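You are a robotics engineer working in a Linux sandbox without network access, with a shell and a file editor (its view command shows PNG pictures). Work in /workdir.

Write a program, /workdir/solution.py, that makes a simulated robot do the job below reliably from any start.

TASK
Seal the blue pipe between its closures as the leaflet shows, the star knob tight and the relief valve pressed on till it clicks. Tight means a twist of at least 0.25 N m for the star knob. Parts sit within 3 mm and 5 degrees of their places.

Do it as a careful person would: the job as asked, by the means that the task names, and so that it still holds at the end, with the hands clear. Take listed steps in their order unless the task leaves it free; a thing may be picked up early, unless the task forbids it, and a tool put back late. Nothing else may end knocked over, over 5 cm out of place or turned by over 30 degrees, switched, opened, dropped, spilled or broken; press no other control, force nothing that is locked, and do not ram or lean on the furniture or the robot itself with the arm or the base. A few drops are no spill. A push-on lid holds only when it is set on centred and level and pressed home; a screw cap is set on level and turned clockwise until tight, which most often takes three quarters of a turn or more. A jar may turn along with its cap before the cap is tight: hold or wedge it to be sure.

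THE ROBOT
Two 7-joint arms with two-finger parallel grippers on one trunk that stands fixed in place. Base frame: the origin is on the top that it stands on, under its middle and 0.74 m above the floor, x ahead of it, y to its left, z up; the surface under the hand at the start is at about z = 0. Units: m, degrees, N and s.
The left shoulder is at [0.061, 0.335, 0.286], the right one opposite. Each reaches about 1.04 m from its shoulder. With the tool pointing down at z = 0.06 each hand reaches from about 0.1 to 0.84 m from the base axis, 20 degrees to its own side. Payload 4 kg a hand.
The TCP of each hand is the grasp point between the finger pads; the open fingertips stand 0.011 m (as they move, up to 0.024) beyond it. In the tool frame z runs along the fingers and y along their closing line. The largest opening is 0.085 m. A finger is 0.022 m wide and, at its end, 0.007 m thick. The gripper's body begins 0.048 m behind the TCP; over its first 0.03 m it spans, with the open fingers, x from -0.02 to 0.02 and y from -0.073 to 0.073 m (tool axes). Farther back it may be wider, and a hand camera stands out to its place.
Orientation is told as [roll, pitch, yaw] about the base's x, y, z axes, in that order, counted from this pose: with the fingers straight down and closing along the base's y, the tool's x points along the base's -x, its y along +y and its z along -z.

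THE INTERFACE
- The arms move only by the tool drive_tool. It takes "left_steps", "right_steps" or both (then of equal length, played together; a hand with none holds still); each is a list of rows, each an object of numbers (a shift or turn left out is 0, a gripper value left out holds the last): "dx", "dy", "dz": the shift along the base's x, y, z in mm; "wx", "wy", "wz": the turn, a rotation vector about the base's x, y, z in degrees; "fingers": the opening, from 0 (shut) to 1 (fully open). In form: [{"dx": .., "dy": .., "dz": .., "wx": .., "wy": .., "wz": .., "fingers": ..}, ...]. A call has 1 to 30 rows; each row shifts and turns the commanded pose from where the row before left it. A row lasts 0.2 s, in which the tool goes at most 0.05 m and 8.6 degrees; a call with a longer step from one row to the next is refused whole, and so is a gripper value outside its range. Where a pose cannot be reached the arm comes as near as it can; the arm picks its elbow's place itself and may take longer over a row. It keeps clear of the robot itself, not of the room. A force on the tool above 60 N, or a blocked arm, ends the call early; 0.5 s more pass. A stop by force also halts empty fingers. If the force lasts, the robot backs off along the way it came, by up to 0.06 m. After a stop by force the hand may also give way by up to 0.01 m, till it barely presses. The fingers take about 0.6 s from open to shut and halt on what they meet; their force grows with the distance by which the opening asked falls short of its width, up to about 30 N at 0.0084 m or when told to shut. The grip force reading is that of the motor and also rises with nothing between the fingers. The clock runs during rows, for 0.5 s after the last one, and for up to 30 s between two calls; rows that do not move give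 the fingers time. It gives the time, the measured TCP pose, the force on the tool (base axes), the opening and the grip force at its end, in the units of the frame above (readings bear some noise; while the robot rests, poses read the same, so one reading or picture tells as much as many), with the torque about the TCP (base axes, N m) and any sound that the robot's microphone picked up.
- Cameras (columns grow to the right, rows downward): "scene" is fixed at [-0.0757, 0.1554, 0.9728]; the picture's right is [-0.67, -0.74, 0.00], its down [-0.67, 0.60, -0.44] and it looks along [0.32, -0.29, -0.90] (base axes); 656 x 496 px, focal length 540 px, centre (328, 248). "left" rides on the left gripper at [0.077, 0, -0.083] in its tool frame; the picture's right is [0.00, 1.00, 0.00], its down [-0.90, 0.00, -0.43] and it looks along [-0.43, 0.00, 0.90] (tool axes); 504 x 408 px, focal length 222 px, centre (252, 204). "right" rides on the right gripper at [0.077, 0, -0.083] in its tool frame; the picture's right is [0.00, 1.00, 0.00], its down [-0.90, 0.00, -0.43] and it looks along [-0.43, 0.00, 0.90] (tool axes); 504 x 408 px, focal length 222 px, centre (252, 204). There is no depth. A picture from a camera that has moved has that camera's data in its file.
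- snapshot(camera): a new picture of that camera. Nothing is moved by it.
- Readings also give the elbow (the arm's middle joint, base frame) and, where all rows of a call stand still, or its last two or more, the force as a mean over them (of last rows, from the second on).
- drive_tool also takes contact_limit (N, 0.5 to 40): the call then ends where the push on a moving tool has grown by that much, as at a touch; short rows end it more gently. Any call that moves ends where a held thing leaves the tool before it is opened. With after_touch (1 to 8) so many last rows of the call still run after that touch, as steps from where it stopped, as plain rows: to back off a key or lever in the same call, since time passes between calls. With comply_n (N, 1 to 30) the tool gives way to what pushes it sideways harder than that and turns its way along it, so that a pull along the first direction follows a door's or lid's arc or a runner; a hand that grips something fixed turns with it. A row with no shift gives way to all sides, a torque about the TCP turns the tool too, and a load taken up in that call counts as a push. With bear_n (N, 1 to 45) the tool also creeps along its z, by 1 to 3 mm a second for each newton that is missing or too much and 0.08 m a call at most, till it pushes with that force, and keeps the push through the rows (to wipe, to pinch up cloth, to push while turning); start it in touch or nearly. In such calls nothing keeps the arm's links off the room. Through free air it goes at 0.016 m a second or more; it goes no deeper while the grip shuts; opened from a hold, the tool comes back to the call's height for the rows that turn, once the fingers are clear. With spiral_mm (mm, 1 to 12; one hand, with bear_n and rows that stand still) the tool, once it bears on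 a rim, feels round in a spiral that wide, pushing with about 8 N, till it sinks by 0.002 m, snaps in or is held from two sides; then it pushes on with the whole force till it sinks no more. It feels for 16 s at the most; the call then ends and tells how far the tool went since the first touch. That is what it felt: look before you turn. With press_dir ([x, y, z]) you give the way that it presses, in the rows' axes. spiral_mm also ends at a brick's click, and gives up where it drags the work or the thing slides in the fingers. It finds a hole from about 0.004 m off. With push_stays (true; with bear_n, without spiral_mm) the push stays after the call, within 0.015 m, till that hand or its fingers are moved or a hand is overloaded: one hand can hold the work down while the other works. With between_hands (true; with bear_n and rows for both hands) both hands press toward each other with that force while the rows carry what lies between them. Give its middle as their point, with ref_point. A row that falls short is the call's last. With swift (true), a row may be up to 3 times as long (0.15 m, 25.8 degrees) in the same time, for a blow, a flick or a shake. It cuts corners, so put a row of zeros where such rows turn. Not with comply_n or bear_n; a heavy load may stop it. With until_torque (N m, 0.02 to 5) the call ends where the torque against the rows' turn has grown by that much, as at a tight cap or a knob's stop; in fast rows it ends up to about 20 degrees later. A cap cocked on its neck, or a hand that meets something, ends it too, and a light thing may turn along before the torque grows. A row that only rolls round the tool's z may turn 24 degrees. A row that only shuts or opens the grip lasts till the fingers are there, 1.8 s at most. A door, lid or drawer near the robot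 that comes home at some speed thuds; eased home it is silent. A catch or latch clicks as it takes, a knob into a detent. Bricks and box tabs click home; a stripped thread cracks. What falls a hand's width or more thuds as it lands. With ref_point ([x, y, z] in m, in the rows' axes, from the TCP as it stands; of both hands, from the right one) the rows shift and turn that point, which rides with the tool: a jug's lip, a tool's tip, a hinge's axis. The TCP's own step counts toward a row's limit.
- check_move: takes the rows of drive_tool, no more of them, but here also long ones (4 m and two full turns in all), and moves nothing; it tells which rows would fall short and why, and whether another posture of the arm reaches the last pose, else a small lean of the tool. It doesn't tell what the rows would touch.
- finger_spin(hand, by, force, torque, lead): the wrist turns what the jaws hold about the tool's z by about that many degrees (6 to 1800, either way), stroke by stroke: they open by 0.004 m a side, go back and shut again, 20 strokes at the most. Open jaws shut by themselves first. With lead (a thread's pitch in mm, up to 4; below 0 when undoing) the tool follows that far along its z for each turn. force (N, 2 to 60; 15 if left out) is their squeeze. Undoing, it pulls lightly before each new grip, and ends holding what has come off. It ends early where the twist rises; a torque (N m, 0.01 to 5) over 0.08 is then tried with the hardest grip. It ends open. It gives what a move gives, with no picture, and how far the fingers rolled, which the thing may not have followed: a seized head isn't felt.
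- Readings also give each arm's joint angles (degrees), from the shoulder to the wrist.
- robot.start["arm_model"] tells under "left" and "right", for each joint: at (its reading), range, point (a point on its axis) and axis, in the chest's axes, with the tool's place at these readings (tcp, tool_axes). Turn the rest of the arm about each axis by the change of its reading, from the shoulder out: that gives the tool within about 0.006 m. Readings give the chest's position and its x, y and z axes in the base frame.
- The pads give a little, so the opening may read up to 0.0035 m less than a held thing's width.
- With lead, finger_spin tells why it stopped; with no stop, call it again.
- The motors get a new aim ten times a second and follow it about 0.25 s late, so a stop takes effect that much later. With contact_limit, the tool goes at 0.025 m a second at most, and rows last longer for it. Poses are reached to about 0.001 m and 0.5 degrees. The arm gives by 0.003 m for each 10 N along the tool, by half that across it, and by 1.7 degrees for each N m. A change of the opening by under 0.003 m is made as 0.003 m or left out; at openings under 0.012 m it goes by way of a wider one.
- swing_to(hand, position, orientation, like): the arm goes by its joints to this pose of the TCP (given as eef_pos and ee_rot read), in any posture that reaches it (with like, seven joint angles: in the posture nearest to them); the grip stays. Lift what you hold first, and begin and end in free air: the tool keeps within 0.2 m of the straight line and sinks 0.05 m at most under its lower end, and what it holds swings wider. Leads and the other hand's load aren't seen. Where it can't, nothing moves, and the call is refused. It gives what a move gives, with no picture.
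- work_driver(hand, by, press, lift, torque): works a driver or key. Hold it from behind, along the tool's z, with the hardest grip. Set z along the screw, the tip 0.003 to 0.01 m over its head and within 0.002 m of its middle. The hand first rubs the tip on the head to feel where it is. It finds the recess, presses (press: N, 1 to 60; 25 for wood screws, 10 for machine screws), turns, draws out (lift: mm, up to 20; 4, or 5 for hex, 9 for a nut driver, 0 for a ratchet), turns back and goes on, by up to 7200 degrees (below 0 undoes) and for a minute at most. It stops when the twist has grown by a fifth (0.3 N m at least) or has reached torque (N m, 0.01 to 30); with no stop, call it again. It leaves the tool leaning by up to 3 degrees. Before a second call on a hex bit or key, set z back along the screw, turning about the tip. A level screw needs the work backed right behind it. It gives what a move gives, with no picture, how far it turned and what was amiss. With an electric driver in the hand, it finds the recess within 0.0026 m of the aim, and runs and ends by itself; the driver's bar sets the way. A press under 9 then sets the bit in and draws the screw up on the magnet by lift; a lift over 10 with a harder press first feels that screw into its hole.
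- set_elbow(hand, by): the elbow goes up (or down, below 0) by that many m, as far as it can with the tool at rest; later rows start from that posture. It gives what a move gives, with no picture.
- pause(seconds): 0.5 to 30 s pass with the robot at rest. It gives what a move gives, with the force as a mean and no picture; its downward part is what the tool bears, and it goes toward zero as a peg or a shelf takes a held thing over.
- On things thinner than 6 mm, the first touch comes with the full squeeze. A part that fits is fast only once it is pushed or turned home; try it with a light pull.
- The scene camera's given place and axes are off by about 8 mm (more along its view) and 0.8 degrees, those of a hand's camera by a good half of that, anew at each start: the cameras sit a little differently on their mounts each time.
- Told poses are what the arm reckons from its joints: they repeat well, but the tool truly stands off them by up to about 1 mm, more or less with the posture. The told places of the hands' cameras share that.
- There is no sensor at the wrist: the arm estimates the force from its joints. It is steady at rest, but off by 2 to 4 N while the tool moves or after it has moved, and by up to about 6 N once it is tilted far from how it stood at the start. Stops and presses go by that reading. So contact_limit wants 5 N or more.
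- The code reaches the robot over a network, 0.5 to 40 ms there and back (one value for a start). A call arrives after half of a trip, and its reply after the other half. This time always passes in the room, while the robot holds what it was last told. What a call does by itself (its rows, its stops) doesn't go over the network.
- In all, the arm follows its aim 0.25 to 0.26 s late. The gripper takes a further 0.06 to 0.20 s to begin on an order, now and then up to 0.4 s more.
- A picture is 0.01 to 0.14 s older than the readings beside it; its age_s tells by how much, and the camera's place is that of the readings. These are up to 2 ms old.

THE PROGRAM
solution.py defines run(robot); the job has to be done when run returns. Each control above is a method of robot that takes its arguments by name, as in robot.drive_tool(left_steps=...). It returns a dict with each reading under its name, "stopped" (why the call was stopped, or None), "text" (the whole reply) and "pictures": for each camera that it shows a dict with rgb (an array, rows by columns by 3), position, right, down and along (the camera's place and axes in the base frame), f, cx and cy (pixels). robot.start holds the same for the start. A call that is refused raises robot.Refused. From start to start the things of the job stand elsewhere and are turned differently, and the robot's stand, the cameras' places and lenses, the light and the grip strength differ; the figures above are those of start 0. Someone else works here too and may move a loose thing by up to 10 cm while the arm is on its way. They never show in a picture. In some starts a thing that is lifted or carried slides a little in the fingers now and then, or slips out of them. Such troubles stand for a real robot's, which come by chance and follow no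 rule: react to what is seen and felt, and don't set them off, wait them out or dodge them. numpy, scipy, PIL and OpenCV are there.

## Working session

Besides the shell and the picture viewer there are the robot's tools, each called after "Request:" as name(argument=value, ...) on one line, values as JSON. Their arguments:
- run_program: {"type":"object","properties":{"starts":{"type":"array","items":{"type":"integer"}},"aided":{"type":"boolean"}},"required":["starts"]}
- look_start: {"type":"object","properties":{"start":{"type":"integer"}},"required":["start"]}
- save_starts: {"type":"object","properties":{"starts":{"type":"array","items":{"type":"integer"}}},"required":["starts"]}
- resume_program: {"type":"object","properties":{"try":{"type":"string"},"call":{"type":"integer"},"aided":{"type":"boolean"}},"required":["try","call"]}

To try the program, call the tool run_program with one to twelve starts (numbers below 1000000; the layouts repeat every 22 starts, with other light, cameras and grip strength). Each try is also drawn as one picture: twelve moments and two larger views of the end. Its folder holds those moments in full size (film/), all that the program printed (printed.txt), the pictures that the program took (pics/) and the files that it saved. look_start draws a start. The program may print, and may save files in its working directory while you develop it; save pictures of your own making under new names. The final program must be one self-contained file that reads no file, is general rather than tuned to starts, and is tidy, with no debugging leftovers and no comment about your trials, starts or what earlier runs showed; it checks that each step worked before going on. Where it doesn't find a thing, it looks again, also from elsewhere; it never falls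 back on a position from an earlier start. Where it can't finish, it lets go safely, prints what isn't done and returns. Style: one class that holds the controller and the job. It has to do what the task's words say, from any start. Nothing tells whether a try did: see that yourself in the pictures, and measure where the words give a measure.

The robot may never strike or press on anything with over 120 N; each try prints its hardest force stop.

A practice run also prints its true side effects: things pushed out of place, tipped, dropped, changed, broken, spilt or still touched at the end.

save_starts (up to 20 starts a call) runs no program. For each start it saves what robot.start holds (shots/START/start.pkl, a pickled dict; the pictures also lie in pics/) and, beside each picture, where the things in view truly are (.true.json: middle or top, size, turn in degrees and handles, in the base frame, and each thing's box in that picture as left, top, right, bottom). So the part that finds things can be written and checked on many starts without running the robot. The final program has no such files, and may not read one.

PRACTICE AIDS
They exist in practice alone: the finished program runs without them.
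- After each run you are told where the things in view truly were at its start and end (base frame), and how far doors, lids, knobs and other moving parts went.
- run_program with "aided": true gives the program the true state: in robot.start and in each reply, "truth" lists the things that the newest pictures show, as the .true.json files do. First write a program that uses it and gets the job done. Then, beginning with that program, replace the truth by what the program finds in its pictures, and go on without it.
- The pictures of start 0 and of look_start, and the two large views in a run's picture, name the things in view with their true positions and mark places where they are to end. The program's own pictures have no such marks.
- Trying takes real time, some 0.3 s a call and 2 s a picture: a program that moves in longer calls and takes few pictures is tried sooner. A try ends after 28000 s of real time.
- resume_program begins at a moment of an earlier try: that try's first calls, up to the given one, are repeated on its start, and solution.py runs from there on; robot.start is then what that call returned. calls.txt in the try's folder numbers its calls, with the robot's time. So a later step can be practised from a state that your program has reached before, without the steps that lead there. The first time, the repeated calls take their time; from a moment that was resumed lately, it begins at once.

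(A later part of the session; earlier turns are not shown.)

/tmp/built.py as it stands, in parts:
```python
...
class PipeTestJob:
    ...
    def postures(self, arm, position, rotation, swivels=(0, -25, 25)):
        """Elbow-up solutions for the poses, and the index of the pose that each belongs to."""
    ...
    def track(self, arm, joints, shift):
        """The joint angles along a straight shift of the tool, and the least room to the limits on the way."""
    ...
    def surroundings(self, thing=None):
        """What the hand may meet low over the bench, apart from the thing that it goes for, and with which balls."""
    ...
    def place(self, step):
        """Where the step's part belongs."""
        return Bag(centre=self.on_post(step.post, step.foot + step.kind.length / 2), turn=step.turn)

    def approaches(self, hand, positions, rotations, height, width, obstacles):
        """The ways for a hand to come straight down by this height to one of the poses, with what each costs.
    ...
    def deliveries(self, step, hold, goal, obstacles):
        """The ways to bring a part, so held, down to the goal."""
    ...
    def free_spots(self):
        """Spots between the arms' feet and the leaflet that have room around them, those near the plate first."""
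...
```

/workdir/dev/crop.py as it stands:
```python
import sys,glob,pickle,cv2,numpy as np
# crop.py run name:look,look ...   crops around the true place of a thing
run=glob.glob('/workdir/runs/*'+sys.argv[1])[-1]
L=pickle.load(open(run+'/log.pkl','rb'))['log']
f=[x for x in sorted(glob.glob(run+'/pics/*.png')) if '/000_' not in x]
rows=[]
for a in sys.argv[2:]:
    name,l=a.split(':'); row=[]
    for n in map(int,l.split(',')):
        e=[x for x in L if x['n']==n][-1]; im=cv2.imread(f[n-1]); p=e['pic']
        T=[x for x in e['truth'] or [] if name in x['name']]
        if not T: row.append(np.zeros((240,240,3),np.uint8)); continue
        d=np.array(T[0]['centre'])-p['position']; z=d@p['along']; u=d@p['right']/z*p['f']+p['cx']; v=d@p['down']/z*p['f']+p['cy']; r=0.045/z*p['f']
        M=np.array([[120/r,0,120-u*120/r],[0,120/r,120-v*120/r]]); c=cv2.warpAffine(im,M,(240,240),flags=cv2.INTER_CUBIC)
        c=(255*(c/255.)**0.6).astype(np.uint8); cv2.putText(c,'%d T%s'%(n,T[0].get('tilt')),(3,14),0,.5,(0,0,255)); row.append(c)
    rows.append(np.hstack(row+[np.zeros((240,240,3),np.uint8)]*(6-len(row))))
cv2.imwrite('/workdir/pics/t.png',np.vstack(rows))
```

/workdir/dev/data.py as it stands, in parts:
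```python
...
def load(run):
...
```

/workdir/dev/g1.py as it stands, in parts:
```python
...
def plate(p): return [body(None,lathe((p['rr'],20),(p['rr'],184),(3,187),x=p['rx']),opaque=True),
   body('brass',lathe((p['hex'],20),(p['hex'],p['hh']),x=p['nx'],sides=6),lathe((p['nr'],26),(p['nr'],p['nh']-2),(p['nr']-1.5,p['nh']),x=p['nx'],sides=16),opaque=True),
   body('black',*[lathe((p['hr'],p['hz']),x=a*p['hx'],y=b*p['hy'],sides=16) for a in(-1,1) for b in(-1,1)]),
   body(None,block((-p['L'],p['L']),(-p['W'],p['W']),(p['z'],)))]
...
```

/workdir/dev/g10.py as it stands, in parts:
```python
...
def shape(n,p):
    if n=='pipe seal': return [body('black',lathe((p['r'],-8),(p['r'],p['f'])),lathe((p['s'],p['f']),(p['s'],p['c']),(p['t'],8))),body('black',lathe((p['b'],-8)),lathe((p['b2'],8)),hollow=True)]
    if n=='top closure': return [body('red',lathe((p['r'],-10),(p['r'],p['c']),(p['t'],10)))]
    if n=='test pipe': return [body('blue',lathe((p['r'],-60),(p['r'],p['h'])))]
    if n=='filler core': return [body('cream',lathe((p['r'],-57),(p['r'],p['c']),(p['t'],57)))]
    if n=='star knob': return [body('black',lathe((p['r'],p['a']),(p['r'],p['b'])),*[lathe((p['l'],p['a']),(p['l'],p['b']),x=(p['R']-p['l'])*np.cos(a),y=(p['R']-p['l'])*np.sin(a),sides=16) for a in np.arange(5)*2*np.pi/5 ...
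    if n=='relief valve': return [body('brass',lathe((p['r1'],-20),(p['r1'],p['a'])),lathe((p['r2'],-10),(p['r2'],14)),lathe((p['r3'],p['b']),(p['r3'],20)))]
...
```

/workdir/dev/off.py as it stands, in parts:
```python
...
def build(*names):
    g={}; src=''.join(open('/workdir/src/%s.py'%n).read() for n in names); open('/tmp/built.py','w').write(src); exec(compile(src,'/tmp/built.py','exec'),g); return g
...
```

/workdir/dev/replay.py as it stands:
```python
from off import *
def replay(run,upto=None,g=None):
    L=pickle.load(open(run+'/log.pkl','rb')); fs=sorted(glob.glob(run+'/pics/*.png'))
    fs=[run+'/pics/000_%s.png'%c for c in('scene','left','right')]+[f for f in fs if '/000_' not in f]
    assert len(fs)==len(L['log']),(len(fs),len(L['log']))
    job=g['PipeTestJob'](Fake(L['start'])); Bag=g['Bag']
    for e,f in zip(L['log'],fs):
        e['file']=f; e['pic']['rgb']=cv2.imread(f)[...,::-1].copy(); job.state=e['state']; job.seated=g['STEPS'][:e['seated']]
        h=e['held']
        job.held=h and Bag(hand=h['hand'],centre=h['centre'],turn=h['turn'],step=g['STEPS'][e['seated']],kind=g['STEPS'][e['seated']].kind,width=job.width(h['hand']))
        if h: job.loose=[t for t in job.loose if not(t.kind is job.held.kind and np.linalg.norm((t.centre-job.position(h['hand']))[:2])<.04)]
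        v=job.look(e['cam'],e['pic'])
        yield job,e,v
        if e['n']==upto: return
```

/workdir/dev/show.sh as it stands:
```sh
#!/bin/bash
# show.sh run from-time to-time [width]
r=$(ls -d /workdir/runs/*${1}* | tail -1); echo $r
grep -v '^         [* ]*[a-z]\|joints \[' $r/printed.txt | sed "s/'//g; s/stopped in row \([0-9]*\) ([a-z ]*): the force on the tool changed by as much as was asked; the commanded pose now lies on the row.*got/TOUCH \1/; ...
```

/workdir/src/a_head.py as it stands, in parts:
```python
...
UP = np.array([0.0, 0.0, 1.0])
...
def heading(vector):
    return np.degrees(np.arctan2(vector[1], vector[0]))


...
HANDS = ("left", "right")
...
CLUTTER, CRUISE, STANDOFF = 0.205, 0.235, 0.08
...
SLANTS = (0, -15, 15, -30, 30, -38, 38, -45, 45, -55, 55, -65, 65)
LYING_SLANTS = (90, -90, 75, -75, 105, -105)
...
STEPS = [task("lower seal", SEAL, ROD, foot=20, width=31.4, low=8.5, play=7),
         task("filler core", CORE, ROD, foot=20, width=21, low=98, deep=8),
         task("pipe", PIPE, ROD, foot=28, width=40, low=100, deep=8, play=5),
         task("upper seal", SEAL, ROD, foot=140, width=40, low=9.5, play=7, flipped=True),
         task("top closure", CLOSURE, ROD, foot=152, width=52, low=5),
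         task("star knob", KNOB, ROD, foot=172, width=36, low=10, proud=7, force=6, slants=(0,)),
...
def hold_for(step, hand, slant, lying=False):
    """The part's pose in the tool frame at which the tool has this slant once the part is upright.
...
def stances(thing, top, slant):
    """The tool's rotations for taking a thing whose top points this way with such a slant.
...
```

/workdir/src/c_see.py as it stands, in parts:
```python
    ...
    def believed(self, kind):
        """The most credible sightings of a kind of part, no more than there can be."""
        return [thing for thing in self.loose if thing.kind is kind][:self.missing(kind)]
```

```bash
cd /workdir; dev/show.sh 026_start23 136 182 260; head -3 runs/026_start23/printed.txt
```

```text
/workdir/runs/026_start23
 136.1 r drive 1x{fingers: 0.68} -> [190.6 309.2 243. ] [-0.2, -30.0, 135.0] F [-1.7, -0.3, -2.1] w 57.5 0.1 
 136.8 r drive 1x{dz: 13.44} -> [190.6 309. 256. ] [-0.2, -30.0, 135.0] F [-1.8, 0.0, -3.3] w 57.5 0.1 
 LOOK 24 scene 0.7s plate q0.60 s0.96 u25.8 [197.3 96.1] yaw103.1 e[18.3 16.1 -0.5]
 TRUTH [(test pipe, [0.186, 0.313, 0.06], 0)]
STEP pipe 136.8
 142.6 r swing_to dev2 -> [216.1 302.1 299.9] [-30.3, 0.0, -139.3] F [-1.6, -1.5, -2.5] w 57.5 0.1 
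 147.6 r swing_to dev1 -> [241.3 291.1 343.1] [-0.1, 29.8, -54.4] F [-2.4, 0.0, -2.7] w 57.5 0.2 
 LOOK 25 right 0.1s noplate [(0.87, 0.12)]
 PLAN pipe [186.4 313.3 60. ] right cost 1.88 pick 0.25 drop 0.23 tilt 45 slant 45 [ 45.8 61.3 -28.8 64.1 -23.4 59.6 -78.3]
 151.0 l swing_to dev2 -> [267. 121.1 776.2] [43.6, 33.3, -165.0] F [2.4, 0.0, -0.1] w 58.5 0.0 
 152.1 r drive 1x{fingers: 1.0} -> [241.2 291.3 342.8] [-0.1, 29.8, -53.9] F [-1.7, 0.0, -2.8] w 85.3 0.1 
 157.1 r swing_to dev1 -> [208.5 303.9 340.5] [-36.0, -1.9, -130.8] F [-1.9, -0.2, -1.6] w 85.3 0.0 
 161.9 r swing_to dev3 -> [195. 308.5 358.5] [-0.2, -45.1, 150.2] F [-2.4, -1.3, -2.1] w 85.3 0.1 
 LOOK 26 right 0.4s noplate [(0.0, 0.0)]
 163.7 r drive 4x{dx: 0.04, dy: -0.07, dz: -23.75, wx: -0.04, wz: -0.01} -> [194.8 307.7 263.1] [0.2, -44.9, 150.1] F [-1.7, -1.0, -2.9] w 85.3 0.1 
 LOOK 27 right 0.3s noplate [(0.0, 0.0)]
 165.2 r drive 1x{fingers: 0.68} -> [194.7 307.7 263.2] [0.2, -44.8, 150.0] F [-1.8, -1.1, -3.0] w 58.5 0.1 
 166.4 r drive 3x{dx: 0.15, dy: 0.17, dz: -26.57, wx: 0.07, wy: 0.03, wz: -0.05} -> [195.4 308.1 183.7] [0.1, -45.2, 149.7] F [-2.0, -0.3, -2.3] w 58.5 0.1 
 LOOK 28 right 0.1s noplate [(0.0, 0.0)]
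 169.5 r drive 3x{dx: -0.24, dy: 0.24, dz: -20.07, wx: -0.01, wy: -0.07, wz: 0.08} {contact_limit: 12} -> [195.1 308.3 123.1] [0.1, -45.2, 149.6] F [-2.8, -1.2, -1.4] w 58.5 0.1 
 LOOK 29 right 0.1s noplate [(0.0, 0.0)]
 170.3 r drive 1x{dx: -0.41, dy: 0.53, dz: 0.4, wx: -0.04, wy: -0.21, wz: 0.33} -> [194.7 309.6 124.2] [-0.2, -44.6, 150.6] F [-3.5, -0.9, -2.1] w 58.5 0.1 
 171.1 r drive 1x{dx: -0.01, dy: -0.77, dz: -0.7, wx: 0.07, wy: 0.42, wz: -0.46} -> [195.4 308.6 122.9] [-0.5, -45.1, 150.2] F [-2.9, -0.5, -1.7] w 58.5 0.0 
 171.8 r drive 1x{dx: -0.71, dy: 0.23, dz: 0.6, wx: -0.36, wy: 0.09, wz: 0.15} -> [193.4 309. 123.8] [0.5, -44.9, 149.6] F [-1.7, -0.5, -1.9] w 58.5 0.0 
 173.4 r drive 1x{fingers: 0.0} -> [193.6 309. 124. ] [0.5, -44.9, 149.5] F [-1.7, -0.7, -2.0] w 40.0 27.5 
 175.5 r drive 13x{dz: 18.79} -> [194.1 308.5 264.5] [0.4, -44.7, 149.5] F [-2.1, -1.0, -2.6] w 0.0 22.0 [heard: thud, stopped in row 8 (right hand): the held thing left the tool; the commanded pose is now the measured one]
Setback: the pipe slipped out of the hand
 176.8 r drive 1x{fingers: 0.68} -> [194.1 308.6 264.8] [0.4, -44.8, 149.5] F [-2.4, -1.1, -2.4] w 58.0 0.0 
 LOOK 30 scene 0.7s plate q0.61 s0.96 u25.8 [197.5 96.6] yaw103.0 e[18.5 16.6 -0.5]
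 TRUTH [(test pipe, [0.104, 0.262, 0.02], 90)]
STEP pipe 176.8
 180.1 r swing_to dev3 -> [355.7 236.5 279.5] [0.1, -15.1, 144.0] F [-1.9, -0.7, -1.2] w 58.0 0.0 
 LOOK 31 right 0.1s plate q0.67 s0.88 u2.8 [178.9 79.9] yaw103.9 e[-0.1 -0.1 -0.5]
 LOOK 32 scene 0.9s plate q0.61 s0.96 u25.8 [197.2 96.4] yaw103.2 e[18.2 16.4 -0.5]
 PLAN pipe [102.6 263. 20. ] none None
Setback: no hand can take the pipe
 LOOK 33 scene 1.1s plate q0.60 s0.96 u25.8 [197.3 96.5] yaw103.1 e[18.3 16.5 -0.5]
 TRUTH [(test pipe, [0.104, 0.262, 0.02], 90)]
STEP pipe 180.1
 PLAN pipe [102.6 263. 20. ] none None
Setback: no hand can take the pipe
 LOOK 34 scene 0.9s plate q0.60 s0.96 u25.8 [197.3 96.3] yaw103.2 e[18.3 16.3 -0.5]
 TRUTH [(test pipe, [0.104, 0.262, 0.02], 90)]
STEP pipe 180.1
 PLAN pipe [102.6 263. 20. ] none None
Setback: no hand can take the pipe
 LOOK 35 scene 0.8s plate q0.60 s0.96 u25.8 [197.1 96.4] yaw103.2 e[18.1 16.4 -0.5]
 TRUTH [(test pipe, [0.104, 0.262, 0.02], 90)]
STEP pipe 180.1
 PLAN pipe [102.6 263. 20. ] none None
Setback: no hand can take the pipe
 LOOK 36 scene 0.9s plate q0.61 s0.96 u25.8 [197.3 96.4] yaw103.0 e[18.3 16.4 -0.5]
 TRUTH [(test pipe, [0.104, 0.262, 0.02], 90)]
STEP pipe 180.1
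 PLAN pipe [102.6 263. 20. ] none None
Setback: no hand can take the pipe
 LOOK 37 scene 0.9s plate q0.61 s0.96 u25.8 [197.3 96.3] yaw102.9 e[18.3 16.3 -0.5]
 TRUTH [(test pipe, [0.104, 0.262, 0.02], 90)]
STEP pipe 180.1
 PLAN pipe [102.6 263. 20. ] none None
Setback: no hand can take the pipe
 LOOK 38 scene 0.9s plate q0.61 s0.96 u25.8 [197.3 96.5] yaw103.0 e[18.3 16.5 -0.5]
 TRUTH [(test pipe, [0.104, 0.262, 0.02], 90)]
 LOOK 39 scene 0.9s plate q0.62 s0.96 u25.8 [197.4 96.3] yaw103.1 e[18.4 16.3 -0.5]
 TRUTH [(test pipe, [0.104, 0.262, 0.02], 90)]
Not done: pipe, upper seal, top closure, star knob, relief valve
DROPS {'pipe': (np.str_('lift'), array([0.5, 0.2, 0.5])), 'top closure': (np.str_('lift'), array([0.5, 0.9, 0. ])), 'relief valve': (np.str_('way'), array([0.3, 0.4, 0.3]))}
   LOOK 0 scene 1.2s plate q0.59 s1.00 u24.9 [197.3  96.1] yaw103.2 e[18.3 16.1 -0.5]
         *seal[220. -66.] p180 q0.92 l0.15 u23.4 e[15.6 14.6  0. ] | *valve[ 261. -150.] p89 q0.90 l0.15 u23.9 e[15.4 13.5  0.2] T90 | *seal[184. 256.] p0 q0.93 l0.15 u27.7 e[19.1 21.7  0. ] | *knob[350. -72.] p0 q0.91 l0.15 u26.7 e[17.7 13.7 -0.5] | *closure[ 140. -150.] p0 q0.84 l0.15 u21.2 e[13.8 14.  -0. ] | *pipe[205. 337.] p0 q0.92 l0.15 u30.0 e[20.3 23.2 -0. ] | *core[289. 351.] p0 q0.79 l0.15 u32.6 e[21.6 22.9 -0. ] | *peg[289. 352.] p0 q0.74 l0.15 u32.6
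```

View /workdir/runs/026_start23/film.png

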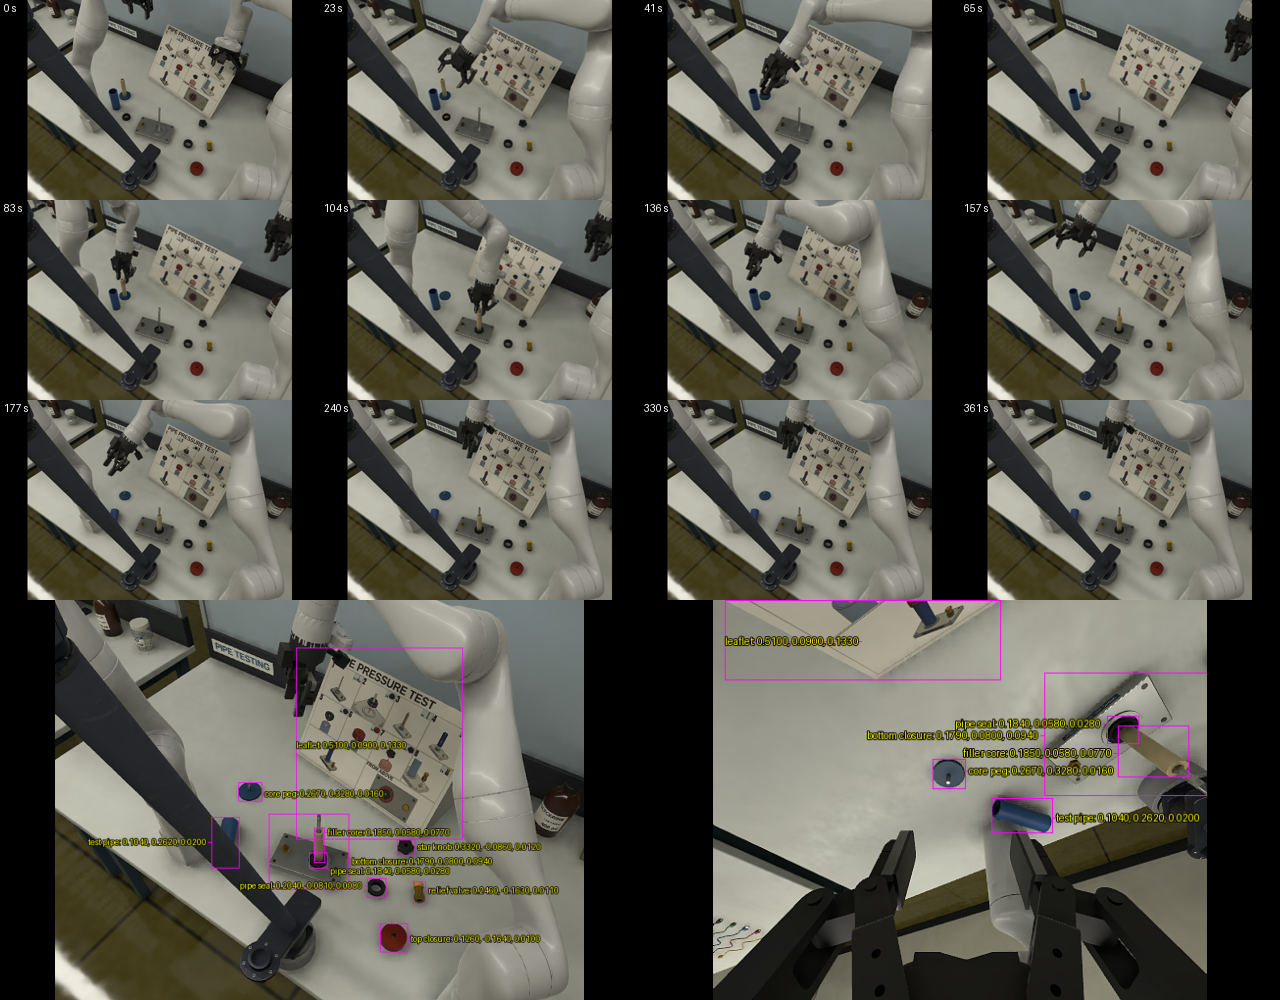

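```bash
cd /workdir/dev; cat off.py; cat > q1.py <<'E'
from replay import *
g=build('a_head','b_robot','c_see','d_move','e_job'); globals().update(g)
import pickle
run,upto,si=sys.argv[1],int(sys.argv[2]),int(sys.argv[3])
for job,e,v in replay('/workdir/runs/'+run,upto,g): pass
step=STEPS[si]; job.fallen=[step.kind]
print('plate',job.plate.centre,heading(job.plate.turn[:,0]),'leaflet',job.leaflet.centre,heading(job.leaflet.turn[:,0]),[ (t.kind.name,t.centre.round(3),round(t.error,4)) for t in job.loose])
thing=job.believed(step.kind)[0]
top=thing.turn@step.turn[2]
for hand in HANDS:
  for slant in sorted(set(SLANTS+LYING_SLANTS)):
    hold=hold_for(step,hand,slant,True); out=[]
    for side in ([1,-1] if step.kind.alike else [1]):
        r=stances(thing,side*top,slant)
        out.append(len(job.approaches(hand,thing.centre-r@hold.centre,r,CRUISE,step.width+.018,job.surroundings(thing))) if len(r) else '-')
    print(hand,slant,'picks',out,'drops',len(job.deliveries(step,hold,job.place(step),job.surroundings())))
print(np.array(job.free_spots())[:,:2])
E
grep -h "LOOK\|no hand" ../runs/026_start24/printed.txt | grep -B1 -m1 "no hand" | cut -c1-60;  grep -h "LOOK\|no hand" ../runs/026_start28/printed.txt | grep -B1 -m1 "no hand" | cut -c1-60; python3 q1.py 026_start23 32 2
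```

```text
import sys,pickle,glob,numpy as np,cv2,time
sys.path.insert(0,'/workdir/dev')
from data import RUNS,load
def build(*names):
    g={}; src=''.join(open('/workdir/src/%s.py'%n).read() for n in names); open('/tmp/built.py','w').write(src); exec(compile(src,'/tmp/built.py','exec'),g); return g
class Fake:
    class Refused(Exception): pass
    def __init__(s,start): s.start=start
np.set_printoptions(precision=2,suppress=True,linewidth=200)
NAMES={'seal':'pipe seal','filler core':'filler core','pipe':'test pipe','top closure':'top closure','star knob':'star knob','relief valve':'relief valve'}
   LOOK 17 right 0.2s plate q0.85 s0.63 u3.9 [206.7  12.8] y
Setback: no hand can take the filler core
   LOOK 71 left 0.1s plate q0.73 s0.70 u4.1 [194.4  78.7] ya
Setback: no hand can take the relief valve
plate [ 0.18  0.08 -0.  ] 103.81674024662756 leaflet [0.42 0.1  0.  ] -98.44725816244939 [('star knob', array([ 0.33, -0.09,  0.01]), np.float64(0.0015)), ('peg', array([0.27, 0.33, 0.  ]), np.float64(0.0022)), ('relief valve', array([ 0.25, -0.16,  0.01]), np.float64(0.0022)), ('seal', array([ 0.2 , -0.08,  0.01]), np.float64(0.0016)), ('top closure', array([ 0.13, -0.16,  0.01]), np.float64(0.0028)), ('pipe', array([0.1 , 0.26, 0.02]), np.float64(0.0037))]
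left -105 picks [0, 0] drops 0
left -90 picks [0, 0] drops 5
left -75 picks [0, 0] drops 9
left -65 picks [0, 0] drops 14
left -55 picks [0, 0] drops 16
left -45 picks [0, 0] drops 21
left -38 picks [0, 0] drops 38
left -30 picks ['-', '-'] drops 59
left -15 picks ['-', '-'] drops 70
left 0 picks ['-', '-'] drops 44
left 15 picks ['-', '-'] drops 64
left 30 picks ['-', '-'] drops 50
left 38 picks [0, 0] drops 34
left 45 picks [0, 0] drops 20
left 55 picks [0, 0] drops 17
left 65 picks [0, 0] drops 15
left 75 picks [0, 0] drops 9
left 90 picks [0, 0] drops 5
left 105 picks [0, 0] drops 0
right -105 picks [0, 0] drops 0
right -90 picks [0, 0] drops 3
right -75 picks [0, 0] drops 7
right -65 picks [0, 0] drops 17
right -55 picks [0, 0] drops 27
right -45 picks [0, 0] drops 30
right -38 picks [0, 0] drops 45
right -30 picks ['-', '-'] drops 67
right -15 picks ['-', '-'] drops 81
right 0 picks ['-', '-'] drops 67
right 15 picks ['-', '-'] drops 80
right 30 picks ['-', '-'] drops 67
right 38 picks [0, 0] drops 45
right 45 picks [0, 0] drops 30
right 55 picks [0, 0] drops 27
right 65 picks [0, 0] drops 17
right 75 picks [0, 0] drops 7
right 90 picks [0, 0] drops 3
right 105 picks [0, 0] drops 0
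[[ 0.3   0.19]
 [ 0.3   0.08]
 [ 0.08  0.  ]
 [ 0.32  0.  ]
 [ 0.36  0.27]
 [ 0.08 -0.28]
 [ 0.16 -0.25]]/tmp/built.py:252: RuntimeWarning: divide by zero encountered in scalar divide
  anchor = np.array([0, 0, tip - min((kind.radius - 0.002 - PAD_HALF_WIDTH * sine) / cosine, 0.008)])
```

```bash
cd /workdir/dev; cat > q1.py <<'E'
from replay import *
g=build('a_head','b_robot','c_see','d_move','e_job'); globals().update(g)
import pickle
run,upto,si=sys.argv[1],int(sys.argv[2]),int(sys.argv[3])
for job,e,v in replay('/workdir/runs/'+run,upto,g): pass
step=STEPS[si]; job.fallen=[step.kind]
print('plate',job.plate.centre,heading(job.plate.turn[:,0]),'leaflet',job.leaflet.centre,heading(job.leaflet.turn[:,0]),[ (t.kind.name,t.centre.round(3),round(t.error,4)) for t in job.loose])
thing=job.believed(step.kind)[0]
top=thing.turn@step.turn[2]; print(top)
names=['bench']+[t.kind.name for t in job.loose if t is not thing]+['shelf','plate','rod','nip']+[s.name for s in job.seated]+['leaflet','wall','t0','t1','t2','t3','colL','colR','self','other']
for hand in HANDS:
  for slant in sorted(set(SLANTS+LYING_SLANTS)):
    hold=hold_for(step,hand,slant,True); out=[]
    for side in ([1,-1] if step.kind.alike else [1]):
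        r=stances(thing,side*top,slant)
        if not len(r): continue
        arm=job.arms[hand]; joints,index=job.postures(arm,thing.centre-r@hold.centre,r)
        if not len(joints): out.append('noik'); continue
        paths,room=job.track(arm,joints,CRUISE*UP)
        gaps=job.gaps(hand,paths.reshape(-1,7),step.width+.018,job.surroundings(thing),False).reshape(*paths.shape[:2],-1).min(1)
        i=(gaps.min(1)-(room<.05)).argmax()
        out.append('room%.2f '%room[i]+' '.join('%s %.0f'%(names[k],1000*gaps[i,k]) for k in np.flatnonzero(gaps[i]<.004)))
    if out: print(hand,slant,'picks',out,'drops',len(job.deliveries(step,hold,job.place(step),job.surroundings())))
print(np.array(job.free_spots())[:,:2])
E
python3 q1.py 026_start23 32 2 2>&1 & python3 q1.py 026_start24 17 1 > /tmp/o24 2>&1; wait; cat /tmp/o24; python3 q1.py 026_start28 71 6 2>&1
```

```text
/tmp/built.py:252: RuntimeWarning: divide by zero encountered in scalar divide
  anchor = np.array([0, 0, tip - min((kind.radius - 0.002 - PAD_HALF_WIDTH * sine) / cosine, 0.008)])
plate [ 0.18  0.08 -0.  ] 103.81674024662756 leaflet [0.42 0.1  0.  ] -98.44725816244939 [('star knob', array([ 0.33, -0.09,  0.01]), np.float64(0.0015)), ('peg', array([0.27, 0.33, 0.  ]), np.float64(0.0022)), ('relief valve', array([ 0.25, -0.16,  0.01]), np.float64(0.0022)), ('seal', array([ 0.2 , -0.08,  0.01]), np.float64(0.0016)), ('top closure', array([ 0.13, -0.16,  0.01]), np.float64(0.0028)), ('pipe', array([0.1 , 0.26, 0.02]), np.float64(0.0037))]
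[0.86 0.52 0.  ]
left -105 picks ['noik', 'noik'] drops 0
left -90 picks ['noik', 'noik'] drops 5
left -75 picks ['noik', 'noik'] drops 9
left -65 picks ['noik', 'noik'] drops 14
left -55 picks ['noik', 'noik'] drops 16
left -45 picks ['room0.16 colL -1', 'room-0.05 colL -3'] drops 21
left -38 picks ['room0.24 peg 2 colL -0', 'room0.07 colL -3'] drops 38
left 38 picks ['room0.21 bench 3 peg -22 colL -0', 'room0.21 bench 3 t2 -0 colL -3'] drops 34
left 45 picks ['room0.14 peg -13 colL -1', 'room0.13 t2 -2 colL -3'] drops 20
left 55 picks ['noik', 'noik'] drops 17
left 65 picks ['noik', 'noik'] drops 15
left 75 picks ['noik', 'noik'] drops 9
left 90 picks ['noik', 'noik'] drops 5
left 105 picks ['noik', 'noik'] drops 0
right -105 picks ['room0.69 t2 -9 colL -38 other -63', 'room0.26 colL -40 other -65'] drops 0
right -90 picks ['room0.41 colL -30 other -56', 'room0.55 t2 -13 colL -30 other -56'] drops 3
right -75 picks ['room-1.00 colL -12 other -38', 'room0.61 colL -14 other -40'] drops 7
right -65 picks ['room-1.00 colL -1 other -13', 'room0.70 colL -4 other -24'] drops 17
right -55 picks ['noik', 'room0.69 colL -3 other -16'] drops 27
right -45 picks ['noik', 'room0.54 t2 -10 colL -3 other -3'] drops 30
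right -38 picks ['noik', 'room0.44 t2 -29 colL -3'] drops 45
right 38 picks ['noik', 'room0.59 bench 3 t2 -29 colL -3'] drops 45
right 45 picks ['noik', 'room0.65 t2 -10 colL -3 other 2'] drops 30
right 55 picks ['noik', 'room0.69 colL -3 other -8'] drops 27
right 65 picks ['room-1.00 colL -1 other 2', 'room0.69 colL -4 other -17'] drops 17
right 75 picks ['room-1.00 colL -5 other -27', 'room0.66 colL -8 other -30'] drops 7
right 90 picks ['room0.41 colL -21 other -47', 'room0.55 colL -24 other -50'] drops 3
right 105 picks ['room0.76 t2 -9 colL -38 other -63', 'room0.26 colL -40 other -65'] drops 0
[[ 0.31  0.11]
 [ 0.3   0.19]
 [ 0.07  0.01]
 [ 0.3   0.03]
 [ 0.1  -0.07]
 [ 0.35  0.26]
 [ 0.08 -0.28]
 [ 0.16 -0.25]]
/tmp/built.py:252: RuntimeWarning: divide by zero encountered in scalar divide
  anchor = np.array([0, 0, tip - min((kind.radius - 0.002 - PAD_HALF_WIDTH * sine) / cosine, 0.008)])
plate [0.21 0.01 0.  ] -110.1768677903459 leaflet [ 0.32 -0.05  0.  ] -97.25827192079132 [('pipe', array([0.16, 0.21, 0.06]), np.float64(0.0015)), ('top closure', array([-0.01, -0.21,  0.01]), np.float64(0.0033)), ('star knob', array([ 0.24, -0.17,  0.01]), np.float64(0.0029)), ('seal', array([ 0.08, -0.1 ,  0.01]), np.float64(0.0022)), ('relief valve', array([ 0.14, -0.27,  0.02]), np.float64(0.0028)), ('peg', array([0.05, 0.14, 0.  ]), np.float64(0.0011)), ('filler core', array([ 0.3 , -0.04,  0.01]), np.float64(0.0019))]
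[0.08 1.   0.  ]
left -105 picks ['room0.50 leaflet -6', 'room0.33 leaflet -9'] drops 0
left -90 picks ['room0.58 leaflet -6', 'room0.72 leaflet -9'] drops 2
left -75 picks ['room0.38 leaflet -5', 'room0.45 leaflet -9'] drops 3
left -65 picks ['room0.26 leaflet -5', 'room0.25 leaflet -9'] drops 9
left -55 picks ['room0.19 leaflet -5', 'room0.04 leaflet -9'] drops 14
left -45 picks ['room0.14 leaflet -5', 'room-0.28 leaflet -12'] drops 31
left -38 picks ['room0.08 plate 4 leaflet -7', 'noik'] drops 40
left 38 picks ['room0.08 bench -0 plate 4 leaflet -7', 'noik'] drops 39
left 45 picks ['room0.09 leaflet -5', 'room-0.28 leaflet -12'] drops 31
left 55 picks ['room0.18 leaflet -5', 'room-0.06 leaflet -9'] drops 16
left 65 picks ['room0.26 leaflet -5', 'room0.16 leaflet -9'] drops 9
left 75 picks ['room0.35 leaflet -5', 'room0.38 leaflet -9'] drops 3
left 90 picks ['room0.30 leaflet -6', 'room0.72 leaflet -9'] drops 2
left 105 picks ['room0.59 leaflet -6', 'room0.58 leaflet -9'] drops 0
right -105 picks ['room0.36 leaflet -6', 'room0.58 leaflet -9'] drops 0
right -90 picks ['room0.30 leaflet -6', 'room0.36 leaflet -9'] drops 0
right -75 picks ['room0.55 leaflet -5', 'room0.13 leaflet -9'] drops 0
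right -65 picks ['room0.38 leaflet -5', 'noik'] drops 8
right -55 picks ['room0.20 leaflet -5', 'noik'] drops 13
right -45 picks ['room0.03 leaflet -5', 'noik'] drops 34
right -38 picks ['room-0.10 plate 4 leaflet -7', 'noik'] drops 37
right 38 picks ['room-0.22 bench -0 plate 4 leaflet -7', 'noik'] drops 37
right 45 picks ['room-0.09 leaflet -5', 'noik'] drops 34
right 55 picks ['room0.09 leaflet -5', 'noik'] drops 13
right 65 picks ['room0.28 leaflet -5', 'noik'] drops 8
right 75 picks ['room0.48 leaflet -5', 'room0.13 leaflet -9'] drops 0
right 90 picks ['room0.59 leaflet -6', 'room0.26 leaflet -9'] drops 0
right 105 picks ['room0.36 leaflet -6', 'room0.31 leaflet -9'] drops 0
[[ 0.07 -0.  ]
 [ 0.17 -0.12]
 [ 0.27  0.15]
 [ 0.13 -0.19]
 [ 0.08  0.3 ]
 [ 0.07 -0.27]]
/tmp/built.py:252: RuntimeWarning: divide by zero encountered in scalar divide
  anchor = np.array([0, 0, tip - min((kind.radius - 0.002 - PAD_HALF_WIDTH * sine) / cosine, 0.008)])
plate [0.19 0.08 0.  ] -67.6341018221818 leaflet [0.38 0.12 0.  ] -89.41975638194808 [('peg', array([0.25, 0.29, 0.  ]), np.float64(0.0022)), ('relief valve', array([0.3 , 0.27, 0.01]), np.float64(0.0019))]
[-0.15  0.99 -0.  ]
left -105 picks ['room0.18 peg -1'] drops 0
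left -90 picks ['noik'] drops 0
left -75 picks ['noik'] drops 0
left -65 picks ['noik'] drops 1
left -55 picks ['noik'] drops 2
left -45 picks ['room0.08 peg -13'] drops 26
left -38 picks ['room0.13 peg -14'] drops 36
left 38 picks ['room0.13 bench 0 peg -14'] drops 29
left 45 picks ['room0.08 peg -13'] drops 24
left 55 picks ['noik'] drops 2
left 65 picks ['noik'] drops 1
left 75 picks ['noik'] drops 0
left 90 picks ['noik'] drops 0
left 105 picks ['room0.18 peg -1'] drops 0
right -105 picks ['room0.73 peg -1'] drops 0
right -90 picks ['room0.20 peg -2'] drops 0
right -75 picks ['room-1.00 peg -6'] drops 0
right -65 picks ['noik'] drops 7
right -55 picks ['noik'] drops 8
right -45 picks ['noik'] drops 26
right -38 picks ['noik'] drops 32
right 38 picks ['noik'] drops 30
right 45 picks ['noik'] drops 26
right 55 picks ['noik'] drops 8
right 65 picks ['noik'] drops 7
right 75 picks ['room-1.00 peg -6'] drops 7
right 90 picks ['room0.35 peg -2'] drops 0
right 105 picks ['room0.73 peg -1'] drops 0
[[ 0.07  0.04]
 [ 0.29  0.14]
 [ 0.1   0.24]
 [ 0.25 -0.1 ]
 [ 0.11 -0.03]
 [ 0.18 -0.12]
 [ 0.08 -0.11]
 [ 0.17  0.22]
 [ 0.29 -0.04]
 [ 0.08  0.31]
 [ 0.2  -0.19]
 [ 0.1  -0.18]
 [ 0.1  -0.25]]
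```

```bash
cd /workdir/dev; grep -n "LETGO\|Setback\|TRUTH\|PLAN\|STEP" ../runs/026_start30/printed.txt | cut -c1-170 | sed -n '10,40p'; awk '/LETGO star/{f=1} f&&/LOOK/{l=$2" "$3; getline; n=split($0,a,"|"); for(i=1;i<=n;i++) if(a[i]~/knob/) print l,a[i]}' ../runs/026_start30/printed.txt | head -30
```

```text
147:STEP pipe 160.1
148:  PLAN pipe [ 91.1 214.8  60. ] right cost 1.80 pick 0.16 drop 0.30 tilt 30 slant 30 [  79.    30.4   -0.2  114.2  -57.9   14.8 -100.2]
195:STEP upper seal 225.1
196:  PLAN upper seal [  37.5 -195.7    8. ] left cost 1.29 pick 0.36 drop 0.24 tilt 15 slant 15 [ 78.5  49.7 -33.7  99.4  60.1  44.2  77.2]
220:LETGO upper seal lift 52.60067323316838
222:Setback: the seal slipped out of the hand
228:  TRUTH [('pipe seal', [0.285, -0.123, 0.028], 0), ('pipe seal', [0.037, -0.196, 0.008], 180)]
229:STEP upper seal 261.0
236:  PLAN upper seal [  38.2 -197.2    8. ] left cost 1.37 pick 0.45 drop 0.28 tilt 15 slant 15 [ 78.5  49.8 -33.6  99.1  60.   44.3  77.6]
280:STEP top closure 305.8
281:  PLAN top closure [ 181.  -376.6   10. ] left cost 1.94 pick 0.54 drop 0.19 tilt 30 slant 30 [ 59.3  72.3 -26.4  45.1  -5.4  60.7 -94.5]
304:LETGO top closure lift 169.69766539994995
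306:Setback: the top closure slipped out of the hand
310:  TRUTH [('top closure', [0.184, -0.376, 0.01], 0)]
311:STEP top closure 338.0
318:  PLAN top closure [ 184.1 -377.    10. ] left cost 1.84 pick 0.73 drop 0.17 tilt 30 slant 30 [  57.3   67.3  -27.4   58.8   -3.9   44.9 -108.5]
357:STEP star knob 388.8
358:  PLAN star knob [ 264.7 -256.6   11.5] left cost 0.67 pick 0.25 drop 0.10 tilt 0 slant 0 [ 70.6  57.7  -0.   64.7   0.   57.6 -13.3]
382:LETGO star knob post 221.59686199826632
384:Setback: the star knob slipped out of the hand
388:  TRUTH [('star knob', [0.208, -0.095, 0.018], 90)]
389:STEP star knob 413.5
393:  PLAN star knob [210.1 -94.9  17. ] none None
394:  PLAN star knob [210.1 -94.9  17. ] right cost 4.09 pick 2.12 drop 0.35 tilt 52 slant 38 [  85.9   58.3    0.1   99.5   24.6   71.7 -168.5]
411:Setback: the star knob is not to be seen
416:  TRUTH [('star knob', [0.208, -0.095, 0.018], 90)]
417:STEP star knob 447.7
418:  PLAN star knob [209.7 -95.   17. ] none None
419:  PLAN star knob [209.7 -95.   17. ] right cost 4.07 pick 2.16 drop 0.59 tilt 52 slant 38 [  86.5   58.2    0.1  100.1   25.    71.2 -168.5]
431:Setback: the star knob is not to be seen
436:  TRUTH [('star knob', [0.208, -0.095, 0.018], 90)]
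78 scene  *knob[300. -74.] p52 q0.60 l0.08 u35.1 e[92.3 21.1 16.2] T90
79 left  *knob[210. -95.] p90 q0.64 l0.15 u2.4 e[ 2.1  0.1 -1. ] T90
80 right  *knob[210. -94.] p89 q0.59 l0.15 u1.5 e[ 1.9  0.9 -1. ] T90
81 right  *knob[210. -95.] p90 q0.47 l0.15 u1.1 e[ 1.7  0.  -1. ] T90
82 right  knob[210. -95.] p90 q0.47 l0.15 u1.1
83 scene  *knob[210. -95.] p90 q0.47 l0.15 u1.1 e[ 1.7  0.  -1. ] T90
84 right  *knob[210. -95.] p89 q0.61 l0.15 u1.5 e[ 2.3 -0.4 -1. ] T90
85 right  *knob[210. -95.] p90 q0.43 l0.15 u1.1 e[ 2.  -0.5 -1. ] T90
86 right  knob[210. -95.] p90 q0.43 l0.15 u1.1
87 scene  *knob[210. -95.] p90 q0.43 l0.15 u1.1 e[ 2.  -0.5 -1. ] T90
88 right  *knob[210. -95.] p89 q0.61 l0.15 u1.5 e[ 2.3 -0.2 -1. ] T90
89 right  *knob[210. -95.] p90 q0.40 l0.15 u1.1 e[ 1.9 -0.1 -1. ] T90
90 right  knob[210. -95.] p90 q0.40 l0.15 u1.1
91 scene  *knob[210. -95.] p90 q0.40 l0.15 u1.1 e[ 1.9 -0.1 -1. ] T90
92 right  *knob[210. -94.] p89 q0.60 l0.15 u1.5 e[ 1.9  0.6 -1. ] T90
93 right  *knob[210. -94.] p89 q0.51 l0.15 u1.1 e[ 1.9  0.8 -1. ] T90
94 right  *knob[209. -95.] p89 q0.43 l0.15 u0.8 e[ 0.9  0.5 -1. ] T90
96 scene  *knob[208. -87.] p89 q0.61 l0.04 u33.7 e[-0.2  7.6 -1. ] T90
97 right  *knob[210. -96.] p89 q0.63 l0.15 u1.7 e[ 2. -1. -1.] T90
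98 right  *knob[210. -94.] p89 q0.60 l0.15 u1.5 e[ 1.9  0.6 -1. ] T90
99 right  *knob[209. -95.] p89 q0.58 l0.15 u1.1 e[ 1.5  0.3 -1. ] T90
100 right  *knob[209. -95.] p89 q0.45 l0.15 u0.8 e[ 1.3 -0.2 -1. ] T90
102 scene  *knob[208. -87.] p89 q0.61 l0.06 u33.7 e[-0.2  7.6 -1. ] T90
103 right  *knob[207. -94.] p0 q0.72 l0.10 u2.4 e[-1.4  1.1 -6.5] T90
104 right  knob[207. -94.] p0 q0.72 l0.10 u2.4
106 scene  *knob[208. -87.] p89 q0.58 l0.01 u33.7 e[-0.1  7.8 -1. ] T90
107 right  *knob[208. -94.] p89 q0.57 l0.05 u2.0 e[ 0.2  1.2 -1. ] T90
108 right  *knob[210. -95.] p89 q0.58 l0.15 u1.5 e[ 2.2  0.2 -1. ] T90
109 right  *knob[209. -95.] p89 q0.53 l0.15 u1.1 e[ 1.   0.5 -1. ] T90
110 right  *knob[210. -95.] p90 q0.42 l0.15 u0.8 e[ 2.1  0.1 -1. ] T90
```

```bash
cd /workdir/dev; python3 crop.py 026_start30 "star knob:79,80,81,82,93,94" "star knob:95,99,100,101,103,104"; python3 - <<'E'
import pickle
L=pickle.load(open('/workdir/runs/026_start30/log.pkl','rb'))['log']
print([x for x in L[85]['truth'] if 'knob' in x['name']])
E
```

```text
[{'name': 'star knob', 'centre': [0.208, -0.095, 0.018], 'size': [0.037, 0.035, 0.023], 'yaw': -154.0, 'tilt': 90, 'foot_top_z': [-0.007, 0.043]}]
```

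View /workdir/pics/t.png

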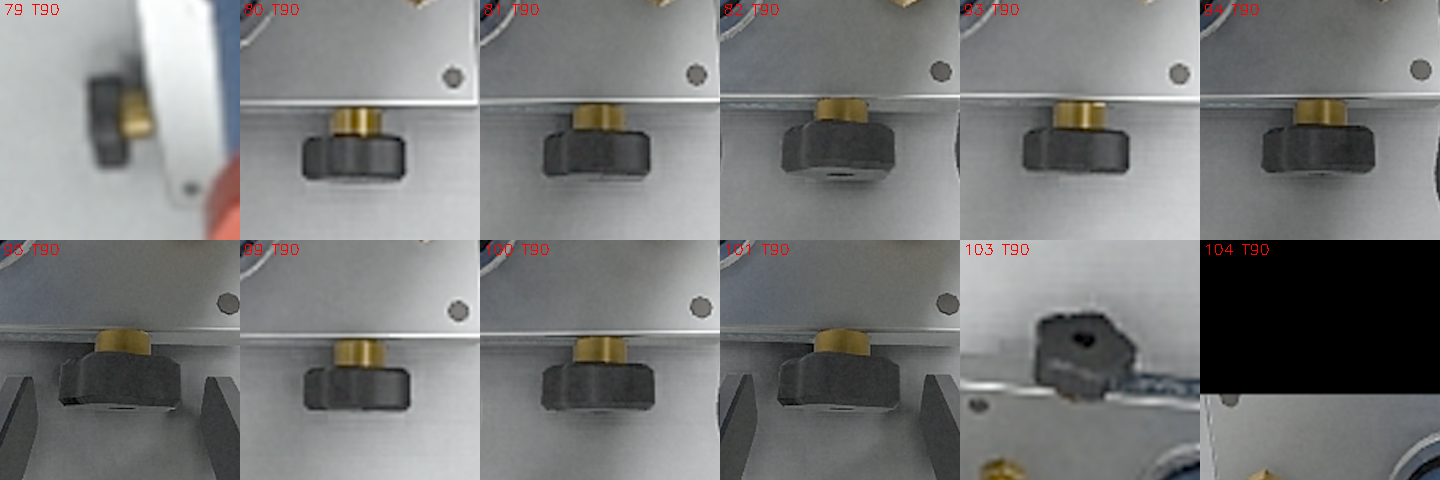

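```bash
cd /workdir/dev; grep -n "LETGO\|Setback\|TRUTH\|PLAN\|STEP" ../runs/026_start30/printed.txt | cut -c1-170 | sed -n '41,80p' | grep -v "STEP\|TRUTH\|none"; awk '/LOOK 94 /{f=1} /LOOK 96 /{f=0} f' ../runs/026_start30/printed.txt | cut -c1-250
```

```text
439:  PLAN star knob [210.  -95.5  17. ] right cost 4.91 pick 2.57 drop 1.02 tilt 52 slant 38 [  86.7   58.1    0.1  100.5   25.4   70.9 -168.5]
451:Setback: the star knob is not to be seen
459:  PLAN star knob [209.9 -95.1  17. ] right cost 4.56 pick 2.54 drop 0.63 tilt 45 slant 45 [  85.1   52.9    0.1  105.7   25.2   63.7 -167.3]
474:Setback: the star knob is not where it was
485:  PLAN star knob [210. -96.  17.] right cost 3.82 pick 1.71 drop 0.64 tilt 45 slant 45 [  84.6   53.     0.1  105.5   24.7   64.  -167.4]
500:Setback: the star knob is not where it was
514:  PLAN star knob [206.6 -93.9  11.5] right cost 5.21 pick 3.08 drop 0.98 tilt 45 slant 45 [ 85.   51.6   0.1 108.   25.9  62.8  12.6]
522:Setback: the star knob is not where it was
532:  PLAN star knob [208.2 -93.8  17. ] right cost 4.50 pick 1.69 drop 1.39 tilt 45 slant 45 [ 100.3   57.4   29.9  102.4   -1.4   63.7 -144.4]
549:Setback: the star knob is not where it was
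   LOOK 94 right 0.2s plate q0.77 s0.53 u2.0 [ 264.7 -130.3] yaw-154.0 e[-0.3  1.7 -0.5]
         *valve[ 179. -260.] p0 q0.90 l0.15 u1.8 e[-0.5  2.1  0. ] | peg[143.  79.] p0 q0.86 l0.15 u3.5 | *knob[209. -95.] p89 q0.43 l0.15 u0.8 e[ 0.9  0.5 -1. ] T90
    481.0 r drive 2x{'dx': -0.64, 'dy': -0.59, 'dz': -29.98, 'wx': 0.08, 'wy': -0.04, 'wz': 0.7} {'contact_limit': 12} -> [198.5 -74.8  27.2] [0.0, 44.7, 117.4] F [-1.3, -3.0, -2.5] w 54.4 0.0 
   LOOK 95 right 0.1s plate q0.48 s0.89 u1.1 [ 265.2 -131.5] yaw-154.1 e[ 0.2  0.5 -0.5]
         *valve[ 179. -260.] p0 q0.90 l0.15 u1.8 e[-0.5  2.1  0. ] | peg[143.  79.] p0 q0.86 l0.15 u3.5
Setback: the star knob is not where it was
    482.4 r drive 1x{'fingers': 0.68}  -> [198.4 -74.9  27.2] [0.0, 44.7, 117.4] F [-1.2, -3.0, -2.5] w 58.3 0.0 
    485.3 r drive 12x{'dz': 19.02}  -> [198.7 -75.4 256.4] [0.0, 44.5, 117.4] F [-1.3, -3.2, -3.0] w 58.3 0.0 
```

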